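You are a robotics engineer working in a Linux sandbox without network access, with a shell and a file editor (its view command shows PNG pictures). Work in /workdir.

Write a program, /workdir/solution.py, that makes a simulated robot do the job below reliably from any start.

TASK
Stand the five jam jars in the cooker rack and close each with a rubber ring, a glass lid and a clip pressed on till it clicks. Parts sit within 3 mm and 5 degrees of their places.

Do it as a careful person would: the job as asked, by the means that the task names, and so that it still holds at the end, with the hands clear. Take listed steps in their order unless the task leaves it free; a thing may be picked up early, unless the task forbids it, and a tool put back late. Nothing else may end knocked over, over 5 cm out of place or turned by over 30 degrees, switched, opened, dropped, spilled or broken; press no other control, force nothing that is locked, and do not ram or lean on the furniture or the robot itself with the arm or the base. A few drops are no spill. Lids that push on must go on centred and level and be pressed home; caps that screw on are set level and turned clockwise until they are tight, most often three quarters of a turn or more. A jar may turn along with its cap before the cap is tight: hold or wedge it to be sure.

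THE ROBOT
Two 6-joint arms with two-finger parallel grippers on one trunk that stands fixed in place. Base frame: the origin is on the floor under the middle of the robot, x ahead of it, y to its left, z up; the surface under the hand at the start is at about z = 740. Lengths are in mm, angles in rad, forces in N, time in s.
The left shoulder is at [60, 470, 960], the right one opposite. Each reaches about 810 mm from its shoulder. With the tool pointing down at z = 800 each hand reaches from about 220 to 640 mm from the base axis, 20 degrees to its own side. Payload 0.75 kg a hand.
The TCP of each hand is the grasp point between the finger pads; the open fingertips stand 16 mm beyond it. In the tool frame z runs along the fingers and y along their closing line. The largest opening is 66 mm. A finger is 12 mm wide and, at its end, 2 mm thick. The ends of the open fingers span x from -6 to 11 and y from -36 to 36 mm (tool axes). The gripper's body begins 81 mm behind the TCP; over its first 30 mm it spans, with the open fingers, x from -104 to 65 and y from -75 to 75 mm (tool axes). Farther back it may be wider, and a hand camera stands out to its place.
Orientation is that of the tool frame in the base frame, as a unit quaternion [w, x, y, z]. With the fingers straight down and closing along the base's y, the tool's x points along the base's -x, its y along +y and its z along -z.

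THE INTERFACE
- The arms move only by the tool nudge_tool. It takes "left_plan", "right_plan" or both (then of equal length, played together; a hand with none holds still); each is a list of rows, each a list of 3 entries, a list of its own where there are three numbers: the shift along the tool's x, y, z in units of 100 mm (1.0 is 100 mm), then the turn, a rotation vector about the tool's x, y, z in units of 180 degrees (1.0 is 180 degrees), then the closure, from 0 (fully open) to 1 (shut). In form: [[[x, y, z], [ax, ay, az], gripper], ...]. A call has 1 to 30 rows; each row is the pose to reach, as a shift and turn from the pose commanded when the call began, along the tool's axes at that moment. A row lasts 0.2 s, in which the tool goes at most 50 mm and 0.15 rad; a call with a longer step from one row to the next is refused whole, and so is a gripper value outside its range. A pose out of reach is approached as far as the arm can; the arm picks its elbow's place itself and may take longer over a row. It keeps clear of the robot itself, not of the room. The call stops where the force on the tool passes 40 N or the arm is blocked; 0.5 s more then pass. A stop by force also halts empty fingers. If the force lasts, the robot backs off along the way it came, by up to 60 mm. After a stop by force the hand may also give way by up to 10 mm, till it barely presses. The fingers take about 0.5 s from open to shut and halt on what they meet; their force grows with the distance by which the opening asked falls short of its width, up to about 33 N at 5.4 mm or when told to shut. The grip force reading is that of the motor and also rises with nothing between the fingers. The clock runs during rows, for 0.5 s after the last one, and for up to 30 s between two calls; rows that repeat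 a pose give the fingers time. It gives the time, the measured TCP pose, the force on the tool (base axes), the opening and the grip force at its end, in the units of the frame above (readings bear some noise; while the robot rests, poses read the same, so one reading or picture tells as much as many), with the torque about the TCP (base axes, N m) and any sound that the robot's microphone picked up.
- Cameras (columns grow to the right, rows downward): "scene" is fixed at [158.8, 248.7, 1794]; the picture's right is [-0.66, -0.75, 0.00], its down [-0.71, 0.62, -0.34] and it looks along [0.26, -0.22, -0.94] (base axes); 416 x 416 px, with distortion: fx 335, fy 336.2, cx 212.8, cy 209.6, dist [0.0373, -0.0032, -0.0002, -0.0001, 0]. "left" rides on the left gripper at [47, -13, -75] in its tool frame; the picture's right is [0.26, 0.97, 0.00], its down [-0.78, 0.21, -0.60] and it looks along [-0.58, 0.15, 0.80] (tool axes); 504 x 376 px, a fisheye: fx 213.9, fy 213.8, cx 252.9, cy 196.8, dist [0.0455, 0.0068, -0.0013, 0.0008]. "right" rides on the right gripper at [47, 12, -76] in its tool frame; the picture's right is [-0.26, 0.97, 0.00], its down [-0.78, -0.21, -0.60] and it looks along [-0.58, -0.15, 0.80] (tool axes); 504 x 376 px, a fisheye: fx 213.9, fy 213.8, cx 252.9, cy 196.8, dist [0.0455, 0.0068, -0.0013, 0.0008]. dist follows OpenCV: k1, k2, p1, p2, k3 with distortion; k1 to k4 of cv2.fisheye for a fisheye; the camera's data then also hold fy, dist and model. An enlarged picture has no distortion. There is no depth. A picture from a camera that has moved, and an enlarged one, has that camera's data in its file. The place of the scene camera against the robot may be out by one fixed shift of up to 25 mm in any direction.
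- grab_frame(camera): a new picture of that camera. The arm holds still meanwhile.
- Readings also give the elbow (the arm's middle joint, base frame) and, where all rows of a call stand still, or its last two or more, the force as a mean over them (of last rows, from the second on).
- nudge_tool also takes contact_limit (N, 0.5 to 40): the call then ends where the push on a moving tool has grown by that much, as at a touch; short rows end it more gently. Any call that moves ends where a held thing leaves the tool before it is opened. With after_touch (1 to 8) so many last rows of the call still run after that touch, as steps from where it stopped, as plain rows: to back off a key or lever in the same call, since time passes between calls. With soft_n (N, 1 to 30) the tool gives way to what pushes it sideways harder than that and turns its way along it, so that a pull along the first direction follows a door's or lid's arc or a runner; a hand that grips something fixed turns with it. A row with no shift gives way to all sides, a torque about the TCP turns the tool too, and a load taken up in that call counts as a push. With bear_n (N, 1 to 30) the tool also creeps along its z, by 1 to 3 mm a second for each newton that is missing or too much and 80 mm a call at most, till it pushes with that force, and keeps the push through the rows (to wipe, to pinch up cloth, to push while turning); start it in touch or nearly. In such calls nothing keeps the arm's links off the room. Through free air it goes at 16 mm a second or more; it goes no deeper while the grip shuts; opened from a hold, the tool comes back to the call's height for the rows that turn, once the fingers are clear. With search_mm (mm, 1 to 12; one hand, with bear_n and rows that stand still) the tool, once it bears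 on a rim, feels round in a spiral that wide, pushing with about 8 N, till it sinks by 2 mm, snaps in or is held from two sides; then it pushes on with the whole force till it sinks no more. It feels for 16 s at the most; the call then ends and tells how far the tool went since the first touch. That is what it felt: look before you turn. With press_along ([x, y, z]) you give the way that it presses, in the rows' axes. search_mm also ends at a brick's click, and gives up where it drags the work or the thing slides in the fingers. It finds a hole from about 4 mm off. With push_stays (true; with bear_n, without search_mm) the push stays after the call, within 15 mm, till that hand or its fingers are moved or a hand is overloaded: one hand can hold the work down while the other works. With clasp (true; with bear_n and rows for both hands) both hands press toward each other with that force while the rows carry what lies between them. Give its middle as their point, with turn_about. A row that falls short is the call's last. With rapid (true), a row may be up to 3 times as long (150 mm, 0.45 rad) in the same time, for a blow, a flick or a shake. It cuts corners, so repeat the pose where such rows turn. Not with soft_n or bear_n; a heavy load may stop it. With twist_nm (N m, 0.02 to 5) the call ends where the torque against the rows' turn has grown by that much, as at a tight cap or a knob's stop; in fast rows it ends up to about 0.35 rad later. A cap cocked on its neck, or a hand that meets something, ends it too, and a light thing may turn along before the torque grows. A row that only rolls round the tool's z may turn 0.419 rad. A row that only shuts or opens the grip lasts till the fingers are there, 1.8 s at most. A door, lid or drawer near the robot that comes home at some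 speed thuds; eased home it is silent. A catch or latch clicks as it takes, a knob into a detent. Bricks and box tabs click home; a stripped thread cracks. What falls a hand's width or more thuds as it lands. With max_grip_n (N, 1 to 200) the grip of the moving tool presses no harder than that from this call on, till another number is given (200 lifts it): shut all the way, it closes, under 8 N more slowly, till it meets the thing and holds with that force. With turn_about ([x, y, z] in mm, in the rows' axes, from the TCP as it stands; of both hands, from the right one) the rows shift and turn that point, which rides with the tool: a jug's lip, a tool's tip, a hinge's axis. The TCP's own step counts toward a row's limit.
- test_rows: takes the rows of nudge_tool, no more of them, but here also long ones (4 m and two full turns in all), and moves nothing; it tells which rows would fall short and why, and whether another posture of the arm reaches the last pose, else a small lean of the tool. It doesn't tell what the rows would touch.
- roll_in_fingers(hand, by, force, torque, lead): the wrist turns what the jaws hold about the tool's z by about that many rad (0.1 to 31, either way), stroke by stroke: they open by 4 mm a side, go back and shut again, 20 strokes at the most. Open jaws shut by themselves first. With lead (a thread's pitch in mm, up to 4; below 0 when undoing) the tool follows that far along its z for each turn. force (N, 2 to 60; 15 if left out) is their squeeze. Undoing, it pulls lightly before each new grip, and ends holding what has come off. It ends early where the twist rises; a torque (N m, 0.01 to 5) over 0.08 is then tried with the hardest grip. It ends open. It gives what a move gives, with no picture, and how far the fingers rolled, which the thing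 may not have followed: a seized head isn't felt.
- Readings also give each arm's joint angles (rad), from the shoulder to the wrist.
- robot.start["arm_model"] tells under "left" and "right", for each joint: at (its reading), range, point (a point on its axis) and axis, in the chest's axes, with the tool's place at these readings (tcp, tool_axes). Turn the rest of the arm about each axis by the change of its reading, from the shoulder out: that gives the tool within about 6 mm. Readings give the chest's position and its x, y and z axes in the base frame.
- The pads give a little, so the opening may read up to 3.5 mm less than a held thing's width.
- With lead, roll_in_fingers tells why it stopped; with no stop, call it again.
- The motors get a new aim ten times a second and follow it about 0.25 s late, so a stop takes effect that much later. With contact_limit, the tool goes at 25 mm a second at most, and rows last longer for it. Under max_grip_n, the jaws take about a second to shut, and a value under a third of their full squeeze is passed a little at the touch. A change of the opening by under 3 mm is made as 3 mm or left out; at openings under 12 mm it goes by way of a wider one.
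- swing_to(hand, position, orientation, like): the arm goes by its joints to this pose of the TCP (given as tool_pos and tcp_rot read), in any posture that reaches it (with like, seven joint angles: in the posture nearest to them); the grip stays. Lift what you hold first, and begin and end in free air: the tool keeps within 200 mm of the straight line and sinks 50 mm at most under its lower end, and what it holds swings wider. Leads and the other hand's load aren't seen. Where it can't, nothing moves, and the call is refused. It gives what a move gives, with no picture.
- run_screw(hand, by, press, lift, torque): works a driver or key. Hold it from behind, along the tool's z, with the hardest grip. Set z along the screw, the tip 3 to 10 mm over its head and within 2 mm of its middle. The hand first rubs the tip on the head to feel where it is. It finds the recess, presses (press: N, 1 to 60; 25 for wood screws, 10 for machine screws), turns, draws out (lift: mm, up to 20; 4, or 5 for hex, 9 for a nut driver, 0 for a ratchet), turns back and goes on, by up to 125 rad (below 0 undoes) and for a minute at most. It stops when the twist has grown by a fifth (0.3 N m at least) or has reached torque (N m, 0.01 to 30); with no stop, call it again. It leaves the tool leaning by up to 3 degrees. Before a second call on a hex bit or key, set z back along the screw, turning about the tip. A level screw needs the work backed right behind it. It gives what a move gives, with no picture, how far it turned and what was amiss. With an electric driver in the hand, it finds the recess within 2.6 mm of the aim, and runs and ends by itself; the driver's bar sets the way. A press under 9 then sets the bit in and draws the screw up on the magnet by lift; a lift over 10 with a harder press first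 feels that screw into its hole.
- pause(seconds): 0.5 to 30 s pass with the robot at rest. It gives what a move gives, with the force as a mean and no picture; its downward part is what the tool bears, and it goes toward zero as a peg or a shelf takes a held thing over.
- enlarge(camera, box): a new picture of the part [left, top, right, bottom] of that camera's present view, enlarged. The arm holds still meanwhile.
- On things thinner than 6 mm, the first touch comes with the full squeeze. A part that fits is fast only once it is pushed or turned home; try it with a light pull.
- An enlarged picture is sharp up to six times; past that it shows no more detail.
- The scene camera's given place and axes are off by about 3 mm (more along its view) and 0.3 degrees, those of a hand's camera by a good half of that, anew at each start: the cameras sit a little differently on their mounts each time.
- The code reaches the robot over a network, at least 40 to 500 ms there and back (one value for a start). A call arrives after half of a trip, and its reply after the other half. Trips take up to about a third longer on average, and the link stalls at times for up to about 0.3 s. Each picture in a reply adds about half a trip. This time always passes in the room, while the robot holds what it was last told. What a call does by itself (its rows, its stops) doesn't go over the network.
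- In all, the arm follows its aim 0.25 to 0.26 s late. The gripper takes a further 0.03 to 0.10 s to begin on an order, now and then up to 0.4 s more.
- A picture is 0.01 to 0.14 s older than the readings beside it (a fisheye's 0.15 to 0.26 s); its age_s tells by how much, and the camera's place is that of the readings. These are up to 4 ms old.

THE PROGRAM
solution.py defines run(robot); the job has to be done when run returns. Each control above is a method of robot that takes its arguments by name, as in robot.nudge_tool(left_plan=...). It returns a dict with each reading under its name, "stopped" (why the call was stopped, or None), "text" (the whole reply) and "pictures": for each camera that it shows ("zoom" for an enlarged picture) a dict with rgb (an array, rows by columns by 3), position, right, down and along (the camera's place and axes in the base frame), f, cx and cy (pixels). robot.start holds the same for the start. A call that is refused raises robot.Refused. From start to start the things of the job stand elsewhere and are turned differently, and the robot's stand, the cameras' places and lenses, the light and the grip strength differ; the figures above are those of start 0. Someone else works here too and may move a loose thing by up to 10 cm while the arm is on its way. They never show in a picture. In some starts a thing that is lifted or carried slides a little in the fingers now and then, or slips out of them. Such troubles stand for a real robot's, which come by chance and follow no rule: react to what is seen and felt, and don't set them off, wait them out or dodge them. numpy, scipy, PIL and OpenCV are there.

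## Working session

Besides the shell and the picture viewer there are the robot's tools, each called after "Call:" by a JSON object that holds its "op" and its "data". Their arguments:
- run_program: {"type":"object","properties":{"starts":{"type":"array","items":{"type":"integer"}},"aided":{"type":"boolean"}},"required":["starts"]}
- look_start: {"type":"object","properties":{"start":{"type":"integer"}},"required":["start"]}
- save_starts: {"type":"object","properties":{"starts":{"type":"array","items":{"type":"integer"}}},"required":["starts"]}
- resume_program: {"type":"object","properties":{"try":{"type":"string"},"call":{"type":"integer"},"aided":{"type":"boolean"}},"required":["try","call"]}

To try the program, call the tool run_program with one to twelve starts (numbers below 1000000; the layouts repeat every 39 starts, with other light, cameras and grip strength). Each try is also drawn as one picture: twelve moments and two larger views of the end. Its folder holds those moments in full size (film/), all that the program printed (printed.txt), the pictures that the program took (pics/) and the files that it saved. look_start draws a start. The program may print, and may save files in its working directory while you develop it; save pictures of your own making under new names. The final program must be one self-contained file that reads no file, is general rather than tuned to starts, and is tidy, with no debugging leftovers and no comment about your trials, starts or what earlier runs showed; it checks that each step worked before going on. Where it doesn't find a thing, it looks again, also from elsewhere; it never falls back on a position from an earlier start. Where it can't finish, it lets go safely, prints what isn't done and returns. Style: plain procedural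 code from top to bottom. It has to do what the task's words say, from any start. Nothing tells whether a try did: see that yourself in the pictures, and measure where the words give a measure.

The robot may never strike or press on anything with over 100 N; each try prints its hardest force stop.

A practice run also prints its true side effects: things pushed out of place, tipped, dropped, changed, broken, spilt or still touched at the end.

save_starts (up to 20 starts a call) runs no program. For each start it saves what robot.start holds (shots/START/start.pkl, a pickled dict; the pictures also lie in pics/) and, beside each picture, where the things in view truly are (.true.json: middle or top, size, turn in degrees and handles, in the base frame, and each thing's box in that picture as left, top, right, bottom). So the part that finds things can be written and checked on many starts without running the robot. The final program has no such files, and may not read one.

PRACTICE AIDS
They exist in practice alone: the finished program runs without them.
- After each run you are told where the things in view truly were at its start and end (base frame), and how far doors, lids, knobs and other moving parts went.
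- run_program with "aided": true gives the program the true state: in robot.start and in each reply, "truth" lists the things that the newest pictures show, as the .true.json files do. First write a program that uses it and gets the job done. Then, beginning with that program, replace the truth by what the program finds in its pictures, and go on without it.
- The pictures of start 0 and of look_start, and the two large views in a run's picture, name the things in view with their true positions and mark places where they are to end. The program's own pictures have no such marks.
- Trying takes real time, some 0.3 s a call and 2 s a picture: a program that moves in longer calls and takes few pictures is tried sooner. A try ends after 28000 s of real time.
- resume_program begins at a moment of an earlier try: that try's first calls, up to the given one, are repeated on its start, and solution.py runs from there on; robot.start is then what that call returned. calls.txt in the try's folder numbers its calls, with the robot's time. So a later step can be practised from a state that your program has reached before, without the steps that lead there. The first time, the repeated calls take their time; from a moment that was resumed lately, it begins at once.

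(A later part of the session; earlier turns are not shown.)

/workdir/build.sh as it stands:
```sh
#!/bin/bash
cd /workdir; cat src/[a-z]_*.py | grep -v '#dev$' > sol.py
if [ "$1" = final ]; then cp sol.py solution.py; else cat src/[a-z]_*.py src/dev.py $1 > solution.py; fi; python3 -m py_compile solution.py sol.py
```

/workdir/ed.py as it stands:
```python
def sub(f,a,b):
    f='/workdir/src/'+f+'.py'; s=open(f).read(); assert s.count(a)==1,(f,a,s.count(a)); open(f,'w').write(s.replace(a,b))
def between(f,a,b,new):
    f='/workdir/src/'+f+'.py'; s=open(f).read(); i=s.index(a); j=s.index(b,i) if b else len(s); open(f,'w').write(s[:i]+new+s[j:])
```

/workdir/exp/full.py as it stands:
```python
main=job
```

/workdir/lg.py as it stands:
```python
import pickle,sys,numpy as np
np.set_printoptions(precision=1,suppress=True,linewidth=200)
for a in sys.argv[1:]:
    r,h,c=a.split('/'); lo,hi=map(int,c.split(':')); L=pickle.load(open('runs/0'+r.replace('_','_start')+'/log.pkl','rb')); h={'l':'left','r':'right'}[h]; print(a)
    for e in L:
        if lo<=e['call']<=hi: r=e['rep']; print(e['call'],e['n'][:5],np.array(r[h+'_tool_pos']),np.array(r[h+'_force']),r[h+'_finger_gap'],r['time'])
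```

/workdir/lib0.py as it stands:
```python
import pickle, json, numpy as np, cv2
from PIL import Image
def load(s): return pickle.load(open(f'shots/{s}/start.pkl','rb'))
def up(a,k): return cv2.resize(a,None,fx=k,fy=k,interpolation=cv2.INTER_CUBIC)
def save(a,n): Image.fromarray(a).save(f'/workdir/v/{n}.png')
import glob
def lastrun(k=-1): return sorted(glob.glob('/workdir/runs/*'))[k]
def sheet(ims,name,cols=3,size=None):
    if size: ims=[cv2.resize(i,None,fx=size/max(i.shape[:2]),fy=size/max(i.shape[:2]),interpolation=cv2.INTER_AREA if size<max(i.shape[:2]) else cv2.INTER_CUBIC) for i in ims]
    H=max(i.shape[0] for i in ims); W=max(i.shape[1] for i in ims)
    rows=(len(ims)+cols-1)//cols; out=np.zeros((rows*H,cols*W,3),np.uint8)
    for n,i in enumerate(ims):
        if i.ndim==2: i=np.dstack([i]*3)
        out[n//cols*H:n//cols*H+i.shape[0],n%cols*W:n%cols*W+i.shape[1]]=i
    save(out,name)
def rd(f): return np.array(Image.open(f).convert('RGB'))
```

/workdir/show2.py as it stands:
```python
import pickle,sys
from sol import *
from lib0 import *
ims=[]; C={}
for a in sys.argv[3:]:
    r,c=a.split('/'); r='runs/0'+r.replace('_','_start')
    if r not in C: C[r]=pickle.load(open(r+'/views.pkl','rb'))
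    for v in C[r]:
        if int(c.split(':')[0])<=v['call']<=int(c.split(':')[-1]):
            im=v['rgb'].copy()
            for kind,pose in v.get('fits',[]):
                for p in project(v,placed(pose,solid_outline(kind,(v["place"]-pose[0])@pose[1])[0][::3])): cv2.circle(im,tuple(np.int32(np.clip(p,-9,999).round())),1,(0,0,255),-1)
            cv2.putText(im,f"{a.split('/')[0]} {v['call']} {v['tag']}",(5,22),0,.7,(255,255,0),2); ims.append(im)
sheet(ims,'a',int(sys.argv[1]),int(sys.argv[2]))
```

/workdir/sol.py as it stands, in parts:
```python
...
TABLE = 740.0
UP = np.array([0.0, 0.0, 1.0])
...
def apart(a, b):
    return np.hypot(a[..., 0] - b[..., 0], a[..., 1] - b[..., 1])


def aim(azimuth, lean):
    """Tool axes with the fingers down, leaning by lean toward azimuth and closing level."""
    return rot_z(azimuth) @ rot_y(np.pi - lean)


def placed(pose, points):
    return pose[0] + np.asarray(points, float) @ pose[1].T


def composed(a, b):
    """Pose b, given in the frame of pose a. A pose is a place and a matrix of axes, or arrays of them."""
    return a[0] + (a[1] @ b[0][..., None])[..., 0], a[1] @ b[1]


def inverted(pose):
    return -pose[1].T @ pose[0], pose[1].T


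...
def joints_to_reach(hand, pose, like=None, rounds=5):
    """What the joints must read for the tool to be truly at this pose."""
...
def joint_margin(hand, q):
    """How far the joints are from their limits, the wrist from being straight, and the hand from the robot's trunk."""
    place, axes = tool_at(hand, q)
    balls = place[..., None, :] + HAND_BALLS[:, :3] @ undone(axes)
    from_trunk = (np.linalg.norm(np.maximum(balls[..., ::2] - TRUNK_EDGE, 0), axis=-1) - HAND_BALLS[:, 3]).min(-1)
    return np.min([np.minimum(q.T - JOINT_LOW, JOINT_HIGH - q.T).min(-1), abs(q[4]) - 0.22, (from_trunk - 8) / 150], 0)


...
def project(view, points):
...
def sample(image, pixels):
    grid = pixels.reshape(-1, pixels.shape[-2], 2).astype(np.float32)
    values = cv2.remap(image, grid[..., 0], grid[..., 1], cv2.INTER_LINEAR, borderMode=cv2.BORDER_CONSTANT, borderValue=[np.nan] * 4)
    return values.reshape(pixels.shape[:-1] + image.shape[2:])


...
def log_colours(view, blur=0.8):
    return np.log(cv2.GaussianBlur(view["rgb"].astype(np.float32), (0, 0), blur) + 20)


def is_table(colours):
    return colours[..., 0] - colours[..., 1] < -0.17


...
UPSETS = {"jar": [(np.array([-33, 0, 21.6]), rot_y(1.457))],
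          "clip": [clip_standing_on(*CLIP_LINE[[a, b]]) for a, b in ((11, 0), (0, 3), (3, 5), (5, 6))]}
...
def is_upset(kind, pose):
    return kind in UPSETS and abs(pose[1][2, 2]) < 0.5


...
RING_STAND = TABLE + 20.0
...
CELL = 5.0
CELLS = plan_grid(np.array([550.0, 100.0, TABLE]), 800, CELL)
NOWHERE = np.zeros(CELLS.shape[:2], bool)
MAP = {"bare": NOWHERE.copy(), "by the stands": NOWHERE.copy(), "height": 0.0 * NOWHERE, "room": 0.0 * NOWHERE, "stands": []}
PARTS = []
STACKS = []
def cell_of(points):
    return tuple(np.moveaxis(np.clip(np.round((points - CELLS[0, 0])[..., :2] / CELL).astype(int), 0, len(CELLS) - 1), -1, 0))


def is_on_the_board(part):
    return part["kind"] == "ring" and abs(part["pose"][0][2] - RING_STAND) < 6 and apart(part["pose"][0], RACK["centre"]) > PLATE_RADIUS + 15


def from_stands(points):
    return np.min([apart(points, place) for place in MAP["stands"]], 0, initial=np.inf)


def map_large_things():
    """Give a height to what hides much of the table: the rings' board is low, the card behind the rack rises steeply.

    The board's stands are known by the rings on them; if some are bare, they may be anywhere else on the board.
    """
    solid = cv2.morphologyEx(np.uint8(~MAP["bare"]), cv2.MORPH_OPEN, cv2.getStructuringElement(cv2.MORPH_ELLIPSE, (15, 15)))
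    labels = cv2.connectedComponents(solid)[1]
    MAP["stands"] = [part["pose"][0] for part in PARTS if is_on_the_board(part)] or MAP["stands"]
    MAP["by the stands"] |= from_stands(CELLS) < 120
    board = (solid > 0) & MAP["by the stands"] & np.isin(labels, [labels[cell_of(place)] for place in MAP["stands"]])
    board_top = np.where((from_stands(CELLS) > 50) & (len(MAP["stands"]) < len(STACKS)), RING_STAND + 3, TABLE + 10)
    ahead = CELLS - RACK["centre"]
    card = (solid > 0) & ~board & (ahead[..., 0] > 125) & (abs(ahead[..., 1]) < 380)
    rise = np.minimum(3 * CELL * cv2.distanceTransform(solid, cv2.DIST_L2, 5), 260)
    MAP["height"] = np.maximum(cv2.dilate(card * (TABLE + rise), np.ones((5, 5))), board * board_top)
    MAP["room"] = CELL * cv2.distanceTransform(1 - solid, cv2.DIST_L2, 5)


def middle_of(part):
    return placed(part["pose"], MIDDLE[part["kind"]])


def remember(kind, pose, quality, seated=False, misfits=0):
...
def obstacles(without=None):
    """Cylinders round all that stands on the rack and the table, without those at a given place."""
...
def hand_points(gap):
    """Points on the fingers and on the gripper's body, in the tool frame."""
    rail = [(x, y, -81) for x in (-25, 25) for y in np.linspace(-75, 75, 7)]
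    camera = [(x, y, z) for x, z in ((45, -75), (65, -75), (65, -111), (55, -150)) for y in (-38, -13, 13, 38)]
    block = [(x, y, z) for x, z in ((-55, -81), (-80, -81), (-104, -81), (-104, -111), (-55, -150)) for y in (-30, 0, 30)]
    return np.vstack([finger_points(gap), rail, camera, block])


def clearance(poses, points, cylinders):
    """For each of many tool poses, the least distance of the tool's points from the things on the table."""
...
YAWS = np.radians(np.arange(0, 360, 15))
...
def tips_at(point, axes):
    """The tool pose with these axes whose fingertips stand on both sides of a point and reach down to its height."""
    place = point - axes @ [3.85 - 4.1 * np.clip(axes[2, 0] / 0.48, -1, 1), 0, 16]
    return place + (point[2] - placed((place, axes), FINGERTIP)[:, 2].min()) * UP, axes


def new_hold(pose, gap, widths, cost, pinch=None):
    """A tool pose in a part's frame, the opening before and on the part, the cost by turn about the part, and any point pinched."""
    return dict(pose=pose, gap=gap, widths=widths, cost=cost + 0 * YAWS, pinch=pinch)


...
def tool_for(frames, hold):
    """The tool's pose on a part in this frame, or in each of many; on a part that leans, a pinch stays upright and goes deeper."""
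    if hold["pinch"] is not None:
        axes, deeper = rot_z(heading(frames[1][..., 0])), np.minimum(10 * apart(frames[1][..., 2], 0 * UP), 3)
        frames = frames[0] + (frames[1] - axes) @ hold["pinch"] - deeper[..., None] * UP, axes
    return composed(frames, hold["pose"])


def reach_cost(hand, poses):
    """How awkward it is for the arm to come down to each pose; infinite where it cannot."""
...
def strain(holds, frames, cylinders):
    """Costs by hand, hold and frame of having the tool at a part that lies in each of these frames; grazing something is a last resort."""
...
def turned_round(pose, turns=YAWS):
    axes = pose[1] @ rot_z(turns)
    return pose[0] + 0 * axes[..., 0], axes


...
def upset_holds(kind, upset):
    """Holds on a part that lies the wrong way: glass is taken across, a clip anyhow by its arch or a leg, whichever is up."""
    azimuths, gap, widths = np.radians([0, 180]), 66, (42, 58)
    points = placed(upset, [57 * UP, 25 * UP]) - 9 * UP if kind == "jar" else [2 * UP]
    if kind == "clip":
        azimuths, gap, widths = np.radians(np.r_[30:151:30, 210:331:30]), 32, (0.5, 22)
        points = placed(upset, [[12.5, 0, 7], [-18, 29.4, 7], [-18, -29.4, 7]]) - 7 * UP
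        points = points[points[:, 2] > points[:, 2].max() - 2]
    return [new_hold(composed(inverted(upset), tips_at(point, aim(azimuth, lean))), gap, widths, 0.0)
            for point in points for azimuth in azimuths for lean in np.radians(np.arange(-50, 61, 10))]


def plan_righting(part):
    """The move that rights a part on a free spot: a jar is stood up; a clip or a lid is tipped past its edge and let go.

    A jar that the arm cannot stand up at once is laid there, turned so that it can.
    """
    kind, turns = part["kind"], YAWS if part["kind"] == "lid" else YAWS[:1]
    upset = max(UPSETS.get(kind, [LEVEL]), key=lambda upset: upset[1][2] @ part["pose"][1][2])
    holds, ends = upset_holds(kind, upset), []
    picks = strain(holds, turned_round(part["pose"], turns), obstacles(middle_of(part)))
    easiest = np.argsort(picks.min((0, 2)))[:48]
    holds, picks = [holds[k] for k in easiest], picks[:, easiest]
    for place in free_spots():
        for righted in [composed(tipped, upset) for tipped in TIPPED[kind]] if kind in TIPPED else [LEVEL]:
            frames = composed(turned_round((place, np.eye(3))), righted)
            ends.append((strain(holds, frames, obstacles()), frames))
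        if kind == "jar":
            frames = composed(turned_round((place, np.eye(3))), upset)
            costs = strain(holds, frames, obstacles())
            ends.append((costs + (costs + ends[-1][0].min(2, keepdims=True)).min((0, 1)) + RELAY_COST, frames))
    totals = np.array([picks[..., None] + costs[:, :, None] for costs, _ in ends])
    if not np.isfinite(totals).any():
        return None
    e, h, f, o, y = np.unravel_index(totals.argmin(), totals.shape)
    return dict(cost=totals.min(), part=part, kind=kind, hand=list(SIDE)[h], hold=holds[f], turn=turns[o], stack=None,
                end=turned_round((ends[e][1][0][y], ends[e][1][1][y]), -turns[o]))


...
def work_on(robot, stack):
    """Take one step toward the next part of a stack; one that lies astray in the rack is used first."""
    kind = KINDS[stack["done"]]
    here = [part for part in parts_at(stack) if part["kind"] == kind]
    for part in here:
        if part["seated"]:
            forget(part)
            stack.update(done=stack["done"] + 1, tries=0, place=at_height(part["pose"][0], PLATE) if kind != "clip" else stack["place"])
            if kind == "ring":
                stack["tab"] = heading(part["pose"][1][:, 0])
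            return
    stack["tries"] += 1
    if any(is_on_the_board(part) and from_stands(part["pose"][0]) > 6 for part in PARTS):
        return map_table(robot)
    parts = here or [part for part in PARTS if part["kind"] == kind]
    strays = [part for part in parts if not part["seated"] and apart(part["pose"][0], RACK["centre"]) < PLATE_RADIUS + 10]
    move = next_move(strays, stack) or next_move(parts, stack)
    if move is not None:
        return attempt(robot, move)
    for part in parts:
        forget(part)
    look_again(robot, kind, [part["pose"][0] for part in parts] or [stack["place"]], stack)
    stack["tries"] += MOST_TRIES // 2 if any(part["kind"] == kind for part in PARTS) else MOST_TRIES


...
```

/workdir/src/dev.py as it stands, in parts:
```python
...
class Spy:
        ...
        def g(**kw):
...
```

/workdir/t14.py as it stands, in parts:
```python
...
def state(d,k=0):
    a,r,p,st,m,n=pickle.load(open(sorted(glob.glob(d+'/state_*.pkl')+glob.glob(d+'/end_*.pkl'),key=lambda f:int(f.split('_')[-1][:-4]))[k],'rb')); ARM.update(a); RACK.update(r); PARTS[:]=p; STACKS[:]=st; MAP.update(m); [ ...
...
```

```bash
cd /workdir && sed -n '/^\[34[0-9]\]/,/^\[47[0-9]\]/p' runs/038_start125/out.txt | cut -c1-140 | grep -v "held\|under" | head -30; echo; sed -n '/^\[39[0-9]\]/,/^\[60[0-9]\]/p' runs/038_start120/out.txt | cut -c1-140 | grep -v "held\|under\|cover" | head -44
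```

```text
[348] grip ring 12.1 miss [ 0.9 -0.1 -0.1] F [-1.3 -0.9  1.5] 13.2
[352] INJECT swing [ 629.8 -237.3  892.6]
[353] TEXT heard: thud
[354] PUT FAILED 0.0
[359] stray 0.72 [ 668.5 -256.1  759.7]
[365]   sight ring 0.93 [-0.3  0.1  0.1] deg [22.9  7.8 -0.1]
[365]    cover 0.72 tilt 24.13
[368] rack seen [-0.   0.1  0. ] -0.27
[368] BOARD MOVED
[435] missing [0, 1, 0, 0] {'centre': array([559.8, -19.5, 748. ]), 'yaw': np.float64(-1.710422666954443)}
[440] stray 0.14 [567.6  13.4 771.5]
[445] stray 0.0 None
[448] stray 0.08 [ 670.6 -129.1  841.1]
[451] stray 0.67 [ 667.4 -256.3  762.7]
[457]   sight ring 0.93 [ 0.9  0.2 -2.4] deg [22.8  8.1 -0.4]
[457]    cover 0.66 tilt 24.21
[457] MOVE ring right 20 32 7.51 [ 650.  -406.2  760. ] -> [493.5 -55.9 808. ] seat
[461]   sight ring 1.03 [1.3 1.  0. ] deg [0. 0. 0.]
[461]    cover 0.88 tilt 0.0
[468] grip ring 12.4 miss [ 0.7 -1.6 -0.7] F [-1.6  0.   1.3] 13.18

[392]   sight ring 1.05 [-0.8 -0.1 -0.3] deg [0. 0. 0.]
[392] MOVE ring right 32 32 2.12 [ 625.3 -322.9  760. ] -> [539.3  29.8 808. ] seat
[399]   sight ring 1.04 [-0.3  0.2  0.4] deg [0. 0. 0.]
[408] grip ring 12.3 miss [ 0.7 -0.1  1.9] F [-2.  -0.4  1.9] 13.2
[409] INJECT rise [ 588.7 -325.6  802.4]
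[411] PUT FAILED 0.0
[417] stray 0.94 [ 626.2 -322.2  765.3]
[423]   sight ring 1.02 [ 1.   0.1 -5.8] deg [0. 0. 0.]
[428] rack seen [-0.2  0.3  0. ] 0.12
[428] MOVE ring right 32 32 2.14 [ 627.2 -322.1  759.5] -> [539.3  29.8 808. ] seat
[434]   sight ring 1.04 [-1.4 -0.2  1.2] deg [0. 0. 0.]
[443] grip ring 12.1 miss [-0.  -0.5  0.3] F [-4.3 -1.3  1.6] 12.84
[454] down True miss [0.  0.5 1. ] F [-0.3 -0.6  2.1] 12.1
[458]   sight ring 1.04 [ 0.3 -0.6  0.2] deg [0. 0. 0.]
[458] MOVE ring right 32 32 1.88 [ 625.8 -236.8  760. ] -> [466.   80.8 808. ] seat
[463]   sight ring 1.01 [-0.9  0.6  0.7] deg [0. 0. 0.]
[472] grip ring 0.0 miss [2.6 2.8 4.8] F [ 5.8  3.6 -2.4] 13.13
[472] NOT GRIPPED [2.6 2.8 4.8] F [ 5.8  3.6 -2.4]
[479] stray 0.95 [ 638.9 -263.5  761.2]
[485]   sight ring 1.02 [ 0.8 -0.2 -0.1] deg [0. 0. 0.]
[490] rack seen [-0.2 -0.   0. ] 0.16
[490] BOARD MOVED
[555] missing [0, 0, 0, 0] {'centre': array([535.9, 107.3, 748. ]), 'yaw': np.float64(-1.8500490071139892)}
[555] MOVE ring right 32 32 2.26 [ 559.5 -214.7  760. ] -> [466.   80.8 808. ] seat
[559]   sight ring 0.97 [-1.1  0.1  0.7] deg [0. 0. 0.]
[568] grip ring 12.3 miss [ 1.2 -0.9 -0.3] F [-3.3 -1.5  1.8] 13.04
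[579] down True miss [0.  1.1 1.3] F [-3.6 -3.9  6.9] 12.3
[583]   sight ring 1.02 [-0.   0.9 -0.3] deg [0. 0. 0.]
[583] MOVE lid left 20 66 0.15 [341.1  12.3 740. ] -> [579.1 170.2 810. ] seat
[590]   sight lid 0.95 [-0.1 -0.3  0.6] deg [0. 0. 0.]
[596] grip lid 54.6 miss [ 1.  -1.1  0.4] F [-1.9  3.2  0.9] 12.45
```

```bash
cd /workdir && python3 show2.py 4 320 38_125/340:366 38_120/395:420 38_120/455:488 | head
```

```text
(no output)
```

View /workdir/v/a.png

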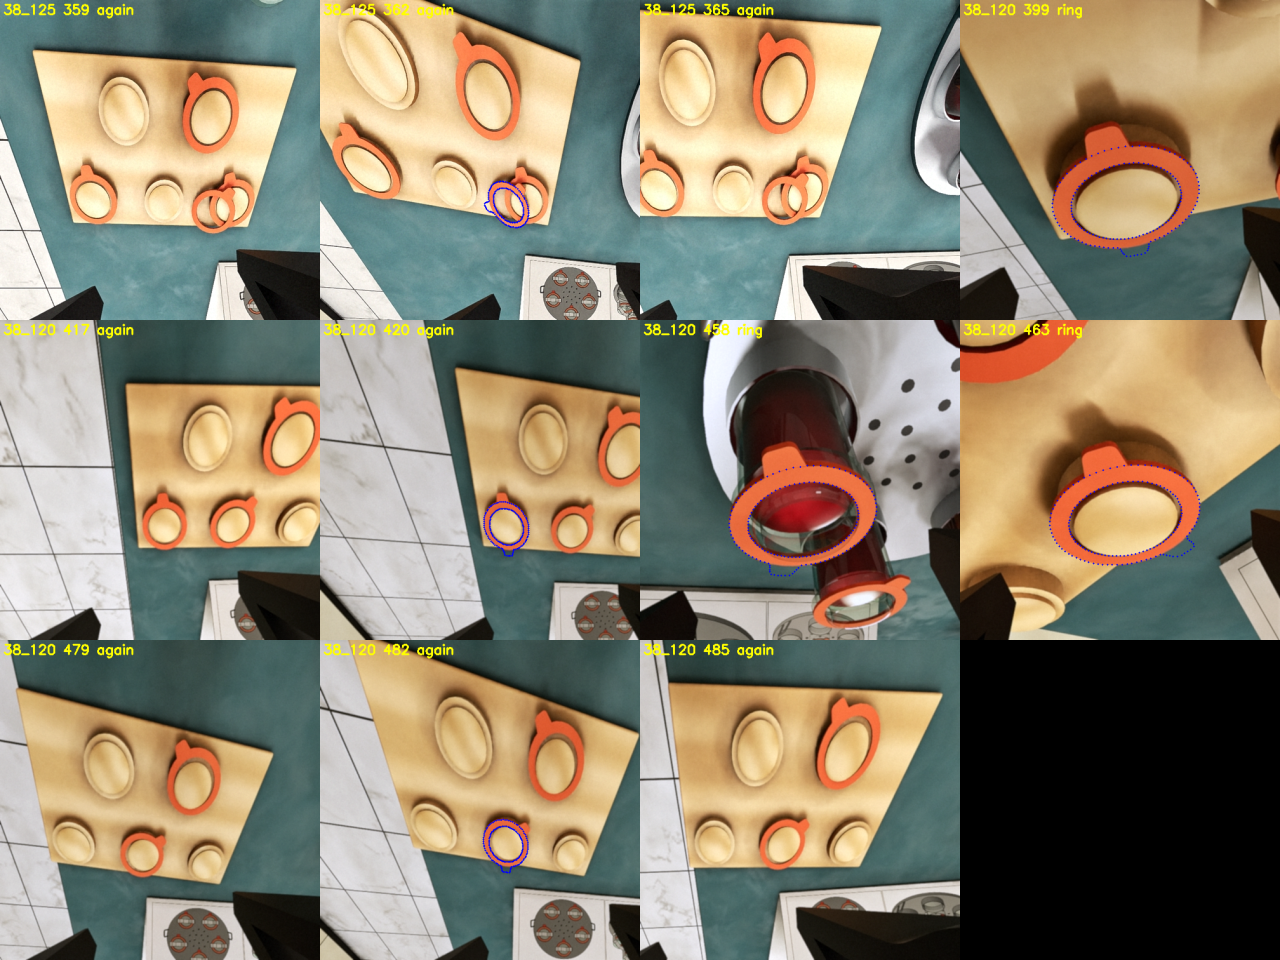

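```bash
cd /workdir && python3 lg.py 38_120/r/459:476 | cut -c1-200; python3 lg.py 38_120/r/399:409 | cut -c1-200; sed -n '/^\[42[0-9]\]/,/^\[67[0-9]\]/p' runs/038_start130/out.txt | cut -c1-140 | grep -v "held\|under\|cover\|rack seen" | head -70
```

```text
38_120/r/459:476
459 nudge [534.4  -9.  888.3] [ 1.5  2.2 -2.4] 66.0 741.3
460 swing [ 620.6 -238.5  892.7] [-2.2 -1.4  0.9] 66.0 743.0
461 nudge [ 619.8 -239.4  891.7] [-7.5 -4.9  0. ] 66.0 744.0
462 nudge [ 620.5 -233.9  811.7] [1.1 0.4 1.3] 66.0 746.1
464 nudge [ 620.5 -235.   809.9] [1.9 1.  1. ] 31.9 748.7
465 nudge [ 620.1 -237.9  799. ] [-1.4  0.4  0.1] 31.9 750.3
466 nudge [ 620.5 -236.6  790.7] [-5.9 -3.7  1.1] 31.9 752.0
467 nudge [ 622.1 -235.6  783.5] [-6.8 -4.4  1.6] 31.9 753.8
468 nudge [ 621.9 -236.5  782.1] [-3.4 -3.   0.4] 31.9 755.2
469 nudge [ 623.6 -235.4  778. ] [-7.7 -3.5  2.5] 31.9 756.8
470 nudge [ 623.2 -235.   772.2] [-7.1 -4.6  1.8] 31.9 758.7
471 nudge [ 624.4 -235.5  771.7] [ 7.4  4.5 -2.1] 31.9 760.3
472 nudge [ 623.8 -234.1  773.1] [ 4.3  3.5 -2.9] 0.0 761.9
473 nudge [ 623.9 -233.8  773.3] [1.8 1.5 0.5] 31.9 764.0
474 nudge [ 625.6 -232.7  821. ] [ 2.   0.7 -3.6] 31.9 766.5
475 nudge [ 626.2 -231.9  821.7] [2.8 2.9 0.5] 66.0 768.5
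476 nudge [ 623.2 -231.6  893.5] [ 3.1  1.9 -1.9] 66.0 770.6
38_120/r/399:409
400 nudge [ 617.4 -344.2  809.2] [1.7 0.4 1.2] 31.9 644.9
401 nudge [ 614.9 -344.4  796.5] [-1.1  0.2  1.7] 31.9 646.5
402 nudge [ 615.3 -344.2  788.8] [-1.5  0.4  2.2] 31.9 648.3
403 nudge [ 616.3 -342.2  778.6] [-1.6  0.5  1.2] 31.9 650.1
404 nudge [ 616.8 -344.1  777.4] [-2.1 -0.9  0.9] 31.9 651.5
405 nudge [ 616.6 -344.3  777.2] [-0.3 -0.5  1.3] 31.9 653.0
406 nudge [ 614.7 -344.3  770.8] [-4.7 -1.3  1.3] 31.9 654.6
407 nudge [ 616.4 -344.3  766.1] [-3.  -1.1  2.4] 31.9 656.2
408 nudge [ 616.7 -344.5  766.2] [-1.9 -1.1  1.5] 12.3 657.9
409 nudge [ 615.2 -343.4  795.9] [-0.3 -0.2 -1.9] 12.3 659.9
[425] grip ring 12.0 miss [ 0.8  0.5 -0.2] F [-0.8  0.4  1.3] 13.27
[429] INJECT swing [ 554.  -271.4  893.9]
[430] TEXT heard: thud
[431] PUT FAILED 0.0
[436] stray 0.76 [ 587.4 -258.6  761.4]
[442]   sight ring 0.97 [ 0.1 -0.5  0.6] deg [0. 0. 0.]
[445] BOARD MOVED
[512] missing [0, 0, 0, 0] {'centre': array([487.9, -10. , 748. ]), 'yaw': np.float64(-1.6406094968746698)}
[512] MOVE ring right 20 32 0.37 [ 588.7 -258.7  760. ] -> [424.8 -51.3 808. ] seat
[516]   sight ring 0.99 [-1.   0.   2.3] deg [ 3.6 -4.2  0. ]
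[522] NOT GRIPPED [2.9 1.6 7.4] F [-5.  -2.2  8.6]
[529] MOVE ring right 8 32 0.86 [ 587.7 -258.7  762.3] -> [424.8 -51.3 808. ] seat
[533]   sight ring 0.97 [ 2.9  1.4 -0.4] deg [ 3.7 -4.3 -0. ]
[541] NOT GRIPPED [1.2 0.8 6.1] F [-5.4 -2.1  9.3]
[548] MOVE ring right 20 32 1.26 [ 590.6 -257.3  761.8] -> [424.8 -51.3 808. ] seat
[552]   sight ring 0.99 [-0.3  0.1  0.5] deg [ 3.6 -4.2  0. ]
[558] NOT GRIPPED [2.7 1.4 7.5] F [-5.9 -2.8  8.9]
[565] MOVE ring right 8 32 0.93 [ 590.3 -257.2  762.3] -> [424.8 -51.3 808. ] seat
[569]   sight ring 0.99 [2.  0.8 0.2] deg [ 3.5 -4.4 -0. ]
[575] NOT GRIPPED [2.1 0.9 5.4] F [-0.8 -0.3  7.7]
[582] MOVE ring right 0 32 2.92 [ 592.4 -256.4  762.5] -> [424.8 -51.3 808. ] seat
[586]   sight ring 0.97 [-0.2  0.2 -0. ] deg [ 3.1 -4.9 -0. ]
[593] grip ring 12.3 miss [ 2.2 -0.5  3.4] F [-1.7 -1.1  5.5] 13.8
[596] PUT FAILED 0.0
[601] stray 0.1 [ 670.3 -140.1  810.2]
[604] stray 0.97 [347.6 -37.3 744.5]
[610]   sight ring 1.02 [ 0.2  1.  -3. ] deg [0. 0. 0.]
[613] MOVE ring right 20 17 8.97 [347.9 -36.3 741.5] -> [ 390. -140.  740.] relay
[617]   sight ring 1.02 [-0.7 -0.  -1.5] deg [0. 0. 0.]
[624] grip ring 5.0 miss [0.7 2.4 2.5] F [-2.3 -4.3  2.7] 13.52
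[637]   sight ring 1.01 [3.6 3.6 0.1] deg [0. 0. 0.]
[637] MOVE ring right 8 32 4.69 [ 393.6 -136.4  740.1] -> [424.8 -51.3 808. ] seat
[642]   sight ring 1.02 [-0.   0.1  0.2] deg [0. 0. 0.]
[649] grip ring 12.6 miss [0.3 0.4 2. ] F [-2.4 -2.1  5.3] 12.98
[651] PUT FAILED 0.0
[657] stray 0.95 [ 408.5 -174.7  741.2]
[663]   sight ring 1.02 [-0.  0.  0.] deg [0. 0. 0.]
[666] MOVE lid left 20 66 0.28 [312.   61.3 740. ] -> [518.2  58.6 810. ] seat
[672]   sight lid 0.88 [-0.3  0.4 -0. ] deg [0. 0. 0.]
```

```bash
cd /workdir && cat > t63.py <<'E'
from t14 import *
for d in sorted(glob.glob('runs/037*')+glob.glob('runs/038*')):
    state(d,0); board=np.uint8((MAP['height']>745)&(MAP['height']<752)); bare=np.zeros(board.shape,bool); out=[]
    for v in pickle.load(open(d+'/views.pkl','rb')):
        if v['tag']=='again':
            c=v['place']+v['axes'][:,2]*(v['place'][2]-750)/-v['axes'][2,2]
            bare|=is_table(sample(log_colours(v,1.5),project(v,CELLS)))&(apart(CELLS,c)<260)
    print(d,board.sum(),[(bare&(cv2.erode(board,np.ones((k,k)))>0)).sum() for k in (1,3,5,7)],flush=True)
E
OMP_NUM_THREADS=1 timeout 500 python3 t63.py | sed 's/np.int64//g'; cat > t64.py <<'E'
from t14 import *
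np.set_printoptions(precision=1,suppress=True,linewidth=200)
state('runs/038_start120',-1); p=[p for p in PARTS if p['kind']=='jar'][0]; u=UPSETS['jar'][0]; print(p['pose'][0],p['pose'][1][:,2])
for z in (57,25,12):
  for lean in (40,50,55,60,65):
    for az in (0,):
        h=new_hold(composed(inverted(u),tips_at(placed(u,z*UP)-9*UP,aim(az,np.radians(lean)))),66,0,0); g=tool_for(turned_round(p['pose'],YAWS[:1]),h)
        print(z,lean,g[0][0],clearance(g,hand_points(66),obstacles(middle_of(p))),reach_cost('left',g),joints_to_reach('left',g)[:,0],joint_margin('left',joints_to_reach('left',g)).round(2)*100)
E
OMP_NUM_THREADS=1 timeout 500 python3 t64.py; python3 show2.py 2 400 38_120/259:260
```

```text
runs/037_start118 1475 [(0), (0), (0), (0)]
runs/037_start119 1460 [(5), (0), (0), (0)]
runs/037_start127 1477 [(23), (0), (0), (0)]
runs/037_start158 1470 [(8), (0), (0), (0)]
runs/037_start173 1472 [(0), (0), (0), (0)]
runs/037_start86 1515 [(327), (300), (286), (277)]
runs/037_start91 1492 [(13), (0), (0), (0)]
runs/037_start96 1483 [(0), (0), (0), (0)]
runs/038_start120 1475 [(145), (80), (24), (2)]
runs/038_start121 1488 [(0), (0), (0), (0)]
runs/038_start122 1525 [(15), (0), (0), (0)]
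runs/038_start125 1514 [(33), (0), (0), (0)]
runs/038_start130 1487 [(27), (0), (0), (0)]
runs/038_start135 1470 [(3), (0), (0), (0)]
runs/038_start157 1471 [(17), (0), (0), (0)]
runs/038_start197 1474 [(0), (0), (0), (0)]
[748.6 348.3 761.9] [0.8 0.5 0.1]
57 40 [793.2 375.8 777.4] [44.4] [inf] [ 0.2  1.4  0.2 -0.5  1.1  1. ] [-25.]
57 50 [790.7 374.3 776.5] [44.4] [inf] [ 0.3  1.5  0.2 -0.7  1.   1.1] [-25.]
57 55 [789.5 373.5 775.9] [44.4] [inf] [ 0.3  1.5  0.2 -0.8  1.   1.2] [-26.]
57 60 [788.4 372.8 775.2] [41.4] [inf] [ 0.3  1.5  0.2 -1.   0.9  1.3] [-29.]
57 65 [787.3 372.2 774.3] [32.1] [inf] [ 0.3  1.5  0.2 -1.1  0.9  1.4] [-31.]
25 40 [766.2 359.1 773.8] [40.7] [inf] [ 0.3  1.4  0.2 -0.5  1.1  1. ] [-25.]
25 50 [763.7 357.6 772.9] [40.7] [inf] [ 0.3  1.5  0.2 -0.7  1.   1.1] [-25.]
25 55 [762.5 356.9 772.3] [40.7] [inf] [ 0.3  1.5  0.2 -0.8  1.   1.2] [-27.]
25 60 [761.3 356.2 771.5] [37.8] [inf] [ 0.3  1.5  0.2 -1.   1.   1.3] [-30.]
25 65 [760.3 355.5 770.7] [28.5] [inf] [ 0.3  1.5  0.2 -1.1  0.9  1.4] [-32.]
12 40 [755.2 352.4 772.3] [39.3] [inf] [ 0.3  1.4  0.2 -0.5  1.1  1. ] [-25.]
12 50 [752.7 350.8 771.5] [39.3] [inf] [ 0.3  1.5  0.2 -0.7  1.   1.2] [-25.]
12 55 [751.5 350.1 770.8] [39.3] [inf] [ 0.3  1.5  0.2 -0.9  1.   1.3] [-27.]
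12 60 [750.3 349.4 770.1] [36.3] [inf] [ 0.3  1.5  0.2 -1.   1.   1.3] [-30.]
12 65 [749.3 348.7 769.2] [27.] [inf] [ 0.4  1.5  0.2 -1.1  1.   1.4] [-33.]
```

View /workdir/v/a.png

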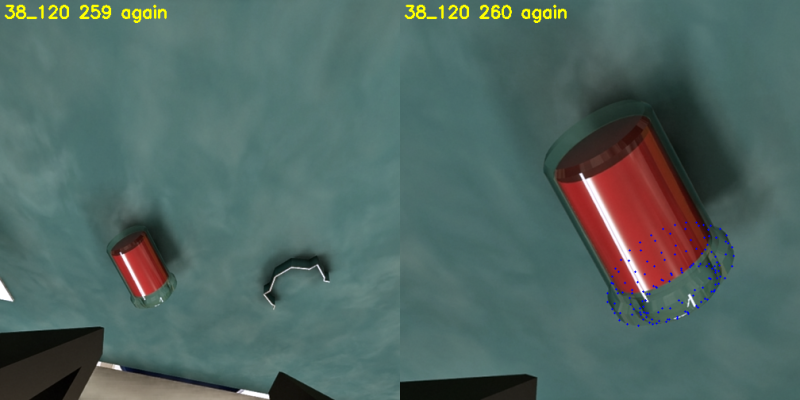

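```bash
cd /workdir && cat > p3.py <<'E'
from ed import *
sub('e_plan','''    kind, turns = part["kind"], YAWS if part["kind"] == "lid" else YAWS[:1]
''','''    kind = part["kind"]
    turns = {"jar": np.array([0, -0.25, 0.25, -0.5, 0.5]), "lid": YAWS, "clip": YAWS[:1]}[kind]
''')
sub('e_plan','''    picks = strain(holds, turned_round(part["pose"], turns), obstacles(middle_of(part)))
''','''    picks = strain(holds, turned_round(part["pose"], turns), obstacles(middle_of(part))) + 4 * abs(turns) * (kind == "jar")
''')
sub('d_world','''    MAP["by the stands"] |= from_stands(CELLS) < 120
    board = (solid > 0) & MAP["by the stands"] & np.isin(labels, [labels[cell_of(place)] for place in MAP["stands"]])
    board_top = np.where((from_stands(CELLS) > 50) & (len(MAP["stands"]) < len(STACKS)), RING_STAND + 3, TABLE + 10)
''','''    from_stands = np.min([apart(CELLS, place) for place in MAP["stands"]], 0, initial=np.inf)
    board = (solid > 0) & ((from_stands < 120) | MAP["board"]) & np.isin(labels, [labels[cell_of(place)] for place in MAP["stands"]])
    board_top = np.where((from_stands > 50) & (len(MAP["stands"]) < len(STACKS)), RING_STAND + 3, TABLE + 10)
''')
sub('d_world','''    MAP["room"] = CELL * cv2.distanceTransform(1 - solid, cv2.DIST_L2, 5)
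''','''    MAP["room"] = CELL * cv2.distanceTransform(1 - solid, cv2.DIST_L2, 5)
    MAP["board"] = board


def board_has_moved():
    return (MAP["bare"] & (cv2.erode(np.uint8(MAP["board"]), np.ones((3, 3))) > 0)).sum() > 10
''')
between('d_world','def from_stands','def map_large_things','')
sub('d_world','"by the stands": NOWHERE.copy()','"board": NOWHERE')
sub('f_job','''    if any(is_on_the_board(part) and from_stands(part["pose"][0]) > 6 for part in PARTS):
''','''    if board_has_moved():
''')
E
python3 p3.py && ./build.sh exp/full.py && cat > t65.py <<'E'
from t53 import *
np.set_printoptions(precision=1,suppress=True,linewidth=200)
def show(m,t):
    if m is None: return print('NONE',round(time.time()-t,1))
    g=tool_for(turned_round(m['part']['pose'],m['turn']),m['hold']); e=tool_for(turned_round(m['end'],m['turn']),m['hold'])
    print(round(m['cost'],1),m['hand'],m['turn'],'pick',g[0],g[1][:,2]*100,'end',e[0],e[1][:,2]*100,'upset after',is_upset(m['kind'],m['end']),m['end'][1][:,2]*100,round(time.time()-t,1),flush=True)
for d in ('037_start96','038_start120'):
    state('runs/'+d,-1); p=[p for p in PARTS if p['kind']=='jar'][0]
    for k in range(3):
        t=time.time(); m=plan_righting(p); show(m,t)
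        if m is None or not is_upset('jar',m['end']): break
        p['pose']=m['end']
E
OMP_NUM_THREADS=1 timeout 500 python3 t65.py
```

```text
3.7 left 0.0 pick [674.9 299.  772. ] [ 75.6 -42.3 -49.9] end [394.4 249.  771.2] [ 75.  -43.3 -50. ] upset after True [ 86.  -49.7  11.4] 3.9
0.1 left 0.0 pick [434.9 225.6 775.1] [-15.    8.7 -98.5] end [326.8  85.5 802.9] [ 47.9 -83.  -28.4] upset after False [  0.   0. 100.] 3.5
NONE 3.6
```

```bash
cd /workdir && cat > t64.py <<'E'
from t14 import *
np.set_printoptions(precision=1,suppress=True,linewidth=200)
state('runs/038_start120',-1); p=[p for p in PARTS if p['kind']=='jar'][0]; u=UPSETS['jar'][0]; print(p['pose'][0],p['pose'][1][:,2])
for z in (25,12):
  for lean in (40,50,60):
        h=new_hold(composed(inverted(u),tips_at(placed(u,z*UP)-9*UP,aim(0,np.radians(lean)))),66,0,0); g=tool_for(turned_round(p['pose'],np.array([-.7,-.5,-.25,.25,.5])),h)
        print(z,lean,clearance(g,hand_points(66),obstacles(middle_of(p))),reach_cost('left',g),joint_margin('left',joints_to_reach('left',g)).round(2)*100)
E
OMP_NUM_THREADS=1 timeout 500 python3 t64.py
```

```text
[748.6 348.3 761.9] [0.8 0.5 0.1]
25 40 [-4.6 25.1 32.4 32.4 25.1] [inf inf inf inf inf] [ -1.  -5. -25. -25. -25.]
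25 50 [-4.6 25.1 32.4 32.4 25.1] [inf inf inf inf inf] [ -1.  -2. -26. -25. -26.]
25 60 [-11.6  -5.3  28.5  28.5  -5.3] [inf inf inf inf inf] [ -2.  -5. -18. -30. -31.]
12 40 [-6.1 23.7 30.9 30.9 23.7] [inf 3.8 inf inf inf] [ -7.   1. -25. -25. -25.]
12 50 [-6.1 23.7 30.9 30.9 23.7] [inf 3.7 inf inf inf] [  1.   3. -11. -25. -27.]
12 60 [-13.1  -6.8  27.   27.   -6.8] [4.3 inf inf inf inf] [  1.  -1. -11. -30. -31.]
```

```bash
cd /workdir && python3 - <<'E'
from ed import *
sub('e_plan','[57 * UP, 25 * UP]','[57 * UP, 30 * UP, 13 * UP]')
sub('e_plan','[:48]','[:66]')
E
./build.sh exp/drop.py; OMP_NUM_THREADS=1 timeout 500 python3 t65.py; for s in 121 122 135 197; do echo == $s; awk '/INJECT/{f=1} f' runs/038_start$s/out.txt | grep -v "held\|under\|cover\|rack seen\|down True\|press\|left clip\|TEXT\|grip [jlc]" | cut -c1-120 > /tmp/o$s; done; sed -n '/^\[455/,/^\[74/p' /tmp/o121 | head -60
```

```text
3.6 left 0.0 pick [664.5 305.  770.6] [ 75.6 -42.3 -49.9] end [384.  255.  769.9] [ 75.  -43.3 -50. ] upset after True [ 86.  -49.7  11.4] 5.6
0.1 left 0.0 pick [412.7 238.4 771.5] [-29.6  17.1 -94. ] end [327.1  85.  777. ] [ 44.7 -77.5 -44.7] upset after False [  0.   0. 100.] 5.2
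8.9 left -0.5 pick [751.4 355.1 770.5] [ 82.6  10.  -55.5] end [386.4 333.6 771.3] [ 66.3 -38.3 -64.3] upset after True [ 86.  -49.7  11.4] 4.9
0.1 left 0.0 pick [433.4 302.9 774.3] [  6.8  49.2 -86.8] end [326.8   5.5 802.9] [ 47.9 -83.  -28.4] upset after False [  0.   0. 100.] 4.9
== 121
== 122
== 135
== 197
[455] INJECT swing [ 360.1 -142.4  895.4]
[457] PUT FAILED 0.0
[462] stray 0.0 None
[465] stray 0.54 [ 391.9 -111.5  735.6]
[471]   sight ring 0.94 [-19.1 -10.4  42.8] deg [22.8 52.4  0.1]
[474] MOVE ring right 20 17 11.96 [ 372.8 -121.9  778.4] -> [310.  80. 740.] relay
[478]   sight ring 0.98 [ 0.3  0.1 -0.5] deg [23.4 53.6 -0.5]
[485] grip ring 0.0 miss [-0.5  0.2  1. ] F [0.4 0.6 1.2] 13.32
[485] NOT GRIPPED [-0.5  0.2  1. ] F [0.4 0.6 1.2]
[492] stray 0.93 [ 372.2 -125.4  778.7]
[498]   sight ring 0.95 [ 0.9  1.2 -5. ] deg [36.1 27.5  0.1]
[501] MOVE ring right 32 17 11.57 [ 373.1 -124.2  773.7] -> [330. 120. 740.] relay
[505]   sight ring 0.97 [ 0.5  0.6 -0.2] deg [35.7 28.9  0.2]
[512] grip ring 0.0 miss [1.1 1.1 0. ] F [-1.2 -1.1  1.7] 12.98
[512] NOT GRIPPED [1.1 1.1 0. ] F [-1.2 -1.1  1.7]
[519] stray 0.97 [ 375.1 -127.2  768. ]
[525]   sight ring 0.96 [ 1.6 -1.4 -1.4] deg [0. 0. 0.]
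[528] MOVE ring right 20 17 11.32 [ 376.7 -128.6  766.6] -> [310.  80. 740.] relay
[532]   sight ring 0.95 [-0.7  2.2 -0.5] deg [29.9  9.2 -0.4]
[536] MOVE ring right 32 17 11.5 [ 376.  -126.4  766.1] -> [330. 120. 740.] relay
[540]   sight ring 0.99 [ 0.1  0.4 -0.1] deg [31.8 10.7  0.4]
[546] grip ring 5.7 miss [ 1.1  0.  -1.2] F [-2.6 -1.9  1.7] 12.4
[561]   sight ring 1.02 [1.5 4.3 0.7] deg [0. 0. 0.]
[561] MOVE ring left 32 32 3.91 [331.5 124.3 740.7] -> [350.9 -87.5 808. ] seat
[568]   sight ring 1.02 [ 0.4 -0.2 -0.5] deg [0. 0. 0.]
[574] grip ring 11.4 miss [-0.6 -1.   2.4] F [-4.1  4.4  8.7] 12.38
[590]   sight ring 1.02 [0.4 0.  0.1] deg [0. 0. 0.]
[590] kept state
[590] MOVE lid right 20 66 0.48 [ 330.1 -299.6  739.9] -> [444.1  25.6 810. ] seat
[597]   sight lid 0.82 [-0.  -0.3  0. ] deg [0. 0. 0.]
[606] INJECT swing [ 394.4 -178.1  894.9]
[608] PUT FAILED 0.0
[615] MOVE lid right 20 66 0.5 [ 314.7 -379.3  740. ] -> [444.1  25.6 810. ] seat
[619]   sight lid 0.83 [ 0.3  0.1 -0.3] deg [0. 0. 0.]
[639]   sight lid 0.89 [-1.7  2.4  0.4] deg [0. 0. 0.]
[639] MOVE lid right 20 66 0.42 [ 320.8 -219.   740. ] -> [490.1 -50.2 810. ] seat
[644]   sight lid 0.83 [-4.3  0.8  0.4] deg [0. 0. 0.]
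[662]   sight lid 0.89 [-0.1 -0.   0.5] deg [ 0.  0. 90.]
[662] MOVE lid right 20 66 0.32 [ 374.3 -238.1  740. ] -> [356.1   5.5 810. ] seat
[667]   sight lid 0.77 [0.4 0.7 1.1] deg [0. 0. 0.]
[683] down False miss [1.5 1.5 6.6] F [-0.5 -0.7  7.7] 54.3
[694] down False miss [0.9 0.4 6.5] F [-1.8 -4.4  7.6] 54.3
[705] down False miss [0.6 1.5 6.7] F [-1.4 -1.2  7.9] 54.3
[706] PUT FAILED 54.3
[720]   sight lid 0.76 [4.  2.1 0.1] deg [0. 0. 0.]
[724] MOVE lid right 60 66 0.38 [ 378.7 -235.3  741.2] -> [ 270. -400.  782.] relay
[728]   sight lid 0.77 [-0.6  0.  -0.5] deg [0. 0. 0.]
[747]   sight lid 0.81 [ 26.9 -19.6 -39.4] deg [0. 0. 0.]
```

```bash
cd /workdir && sed -i 's/^DROPS=.*/DROPS=dict(jar=1,ring=2,lid=1,clip=1)/' exp/drop.py && ./build.sh exp/drop.py && cat > st2.sh <<'E'
#!/bin/bash
for d in runs/$1_start*; do echo -n "== ${d:5} "; grep -E "INJECT|NOT GRIP|STOP|NO MOVE|down False|Error|DONE|BOARD|GONE" $d/out.txt | sed 's/NOT GRIPPED.*/NG/; s/INJECT \([a-z]*\).*/I/; s/STOP.*held thing.*/SLIP/; s/STOP.*force.*/FORCE/; s/down False.*/DF/; s/NO MOVE \([a-z]*\).*/NM-\1/; s/^\[\([0-9]*\)\] /\1:/' | tr '\n' ' ' | cut -c1-700; echo; done
E
chmod +x st2.sh
```

```text
(no output)
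```

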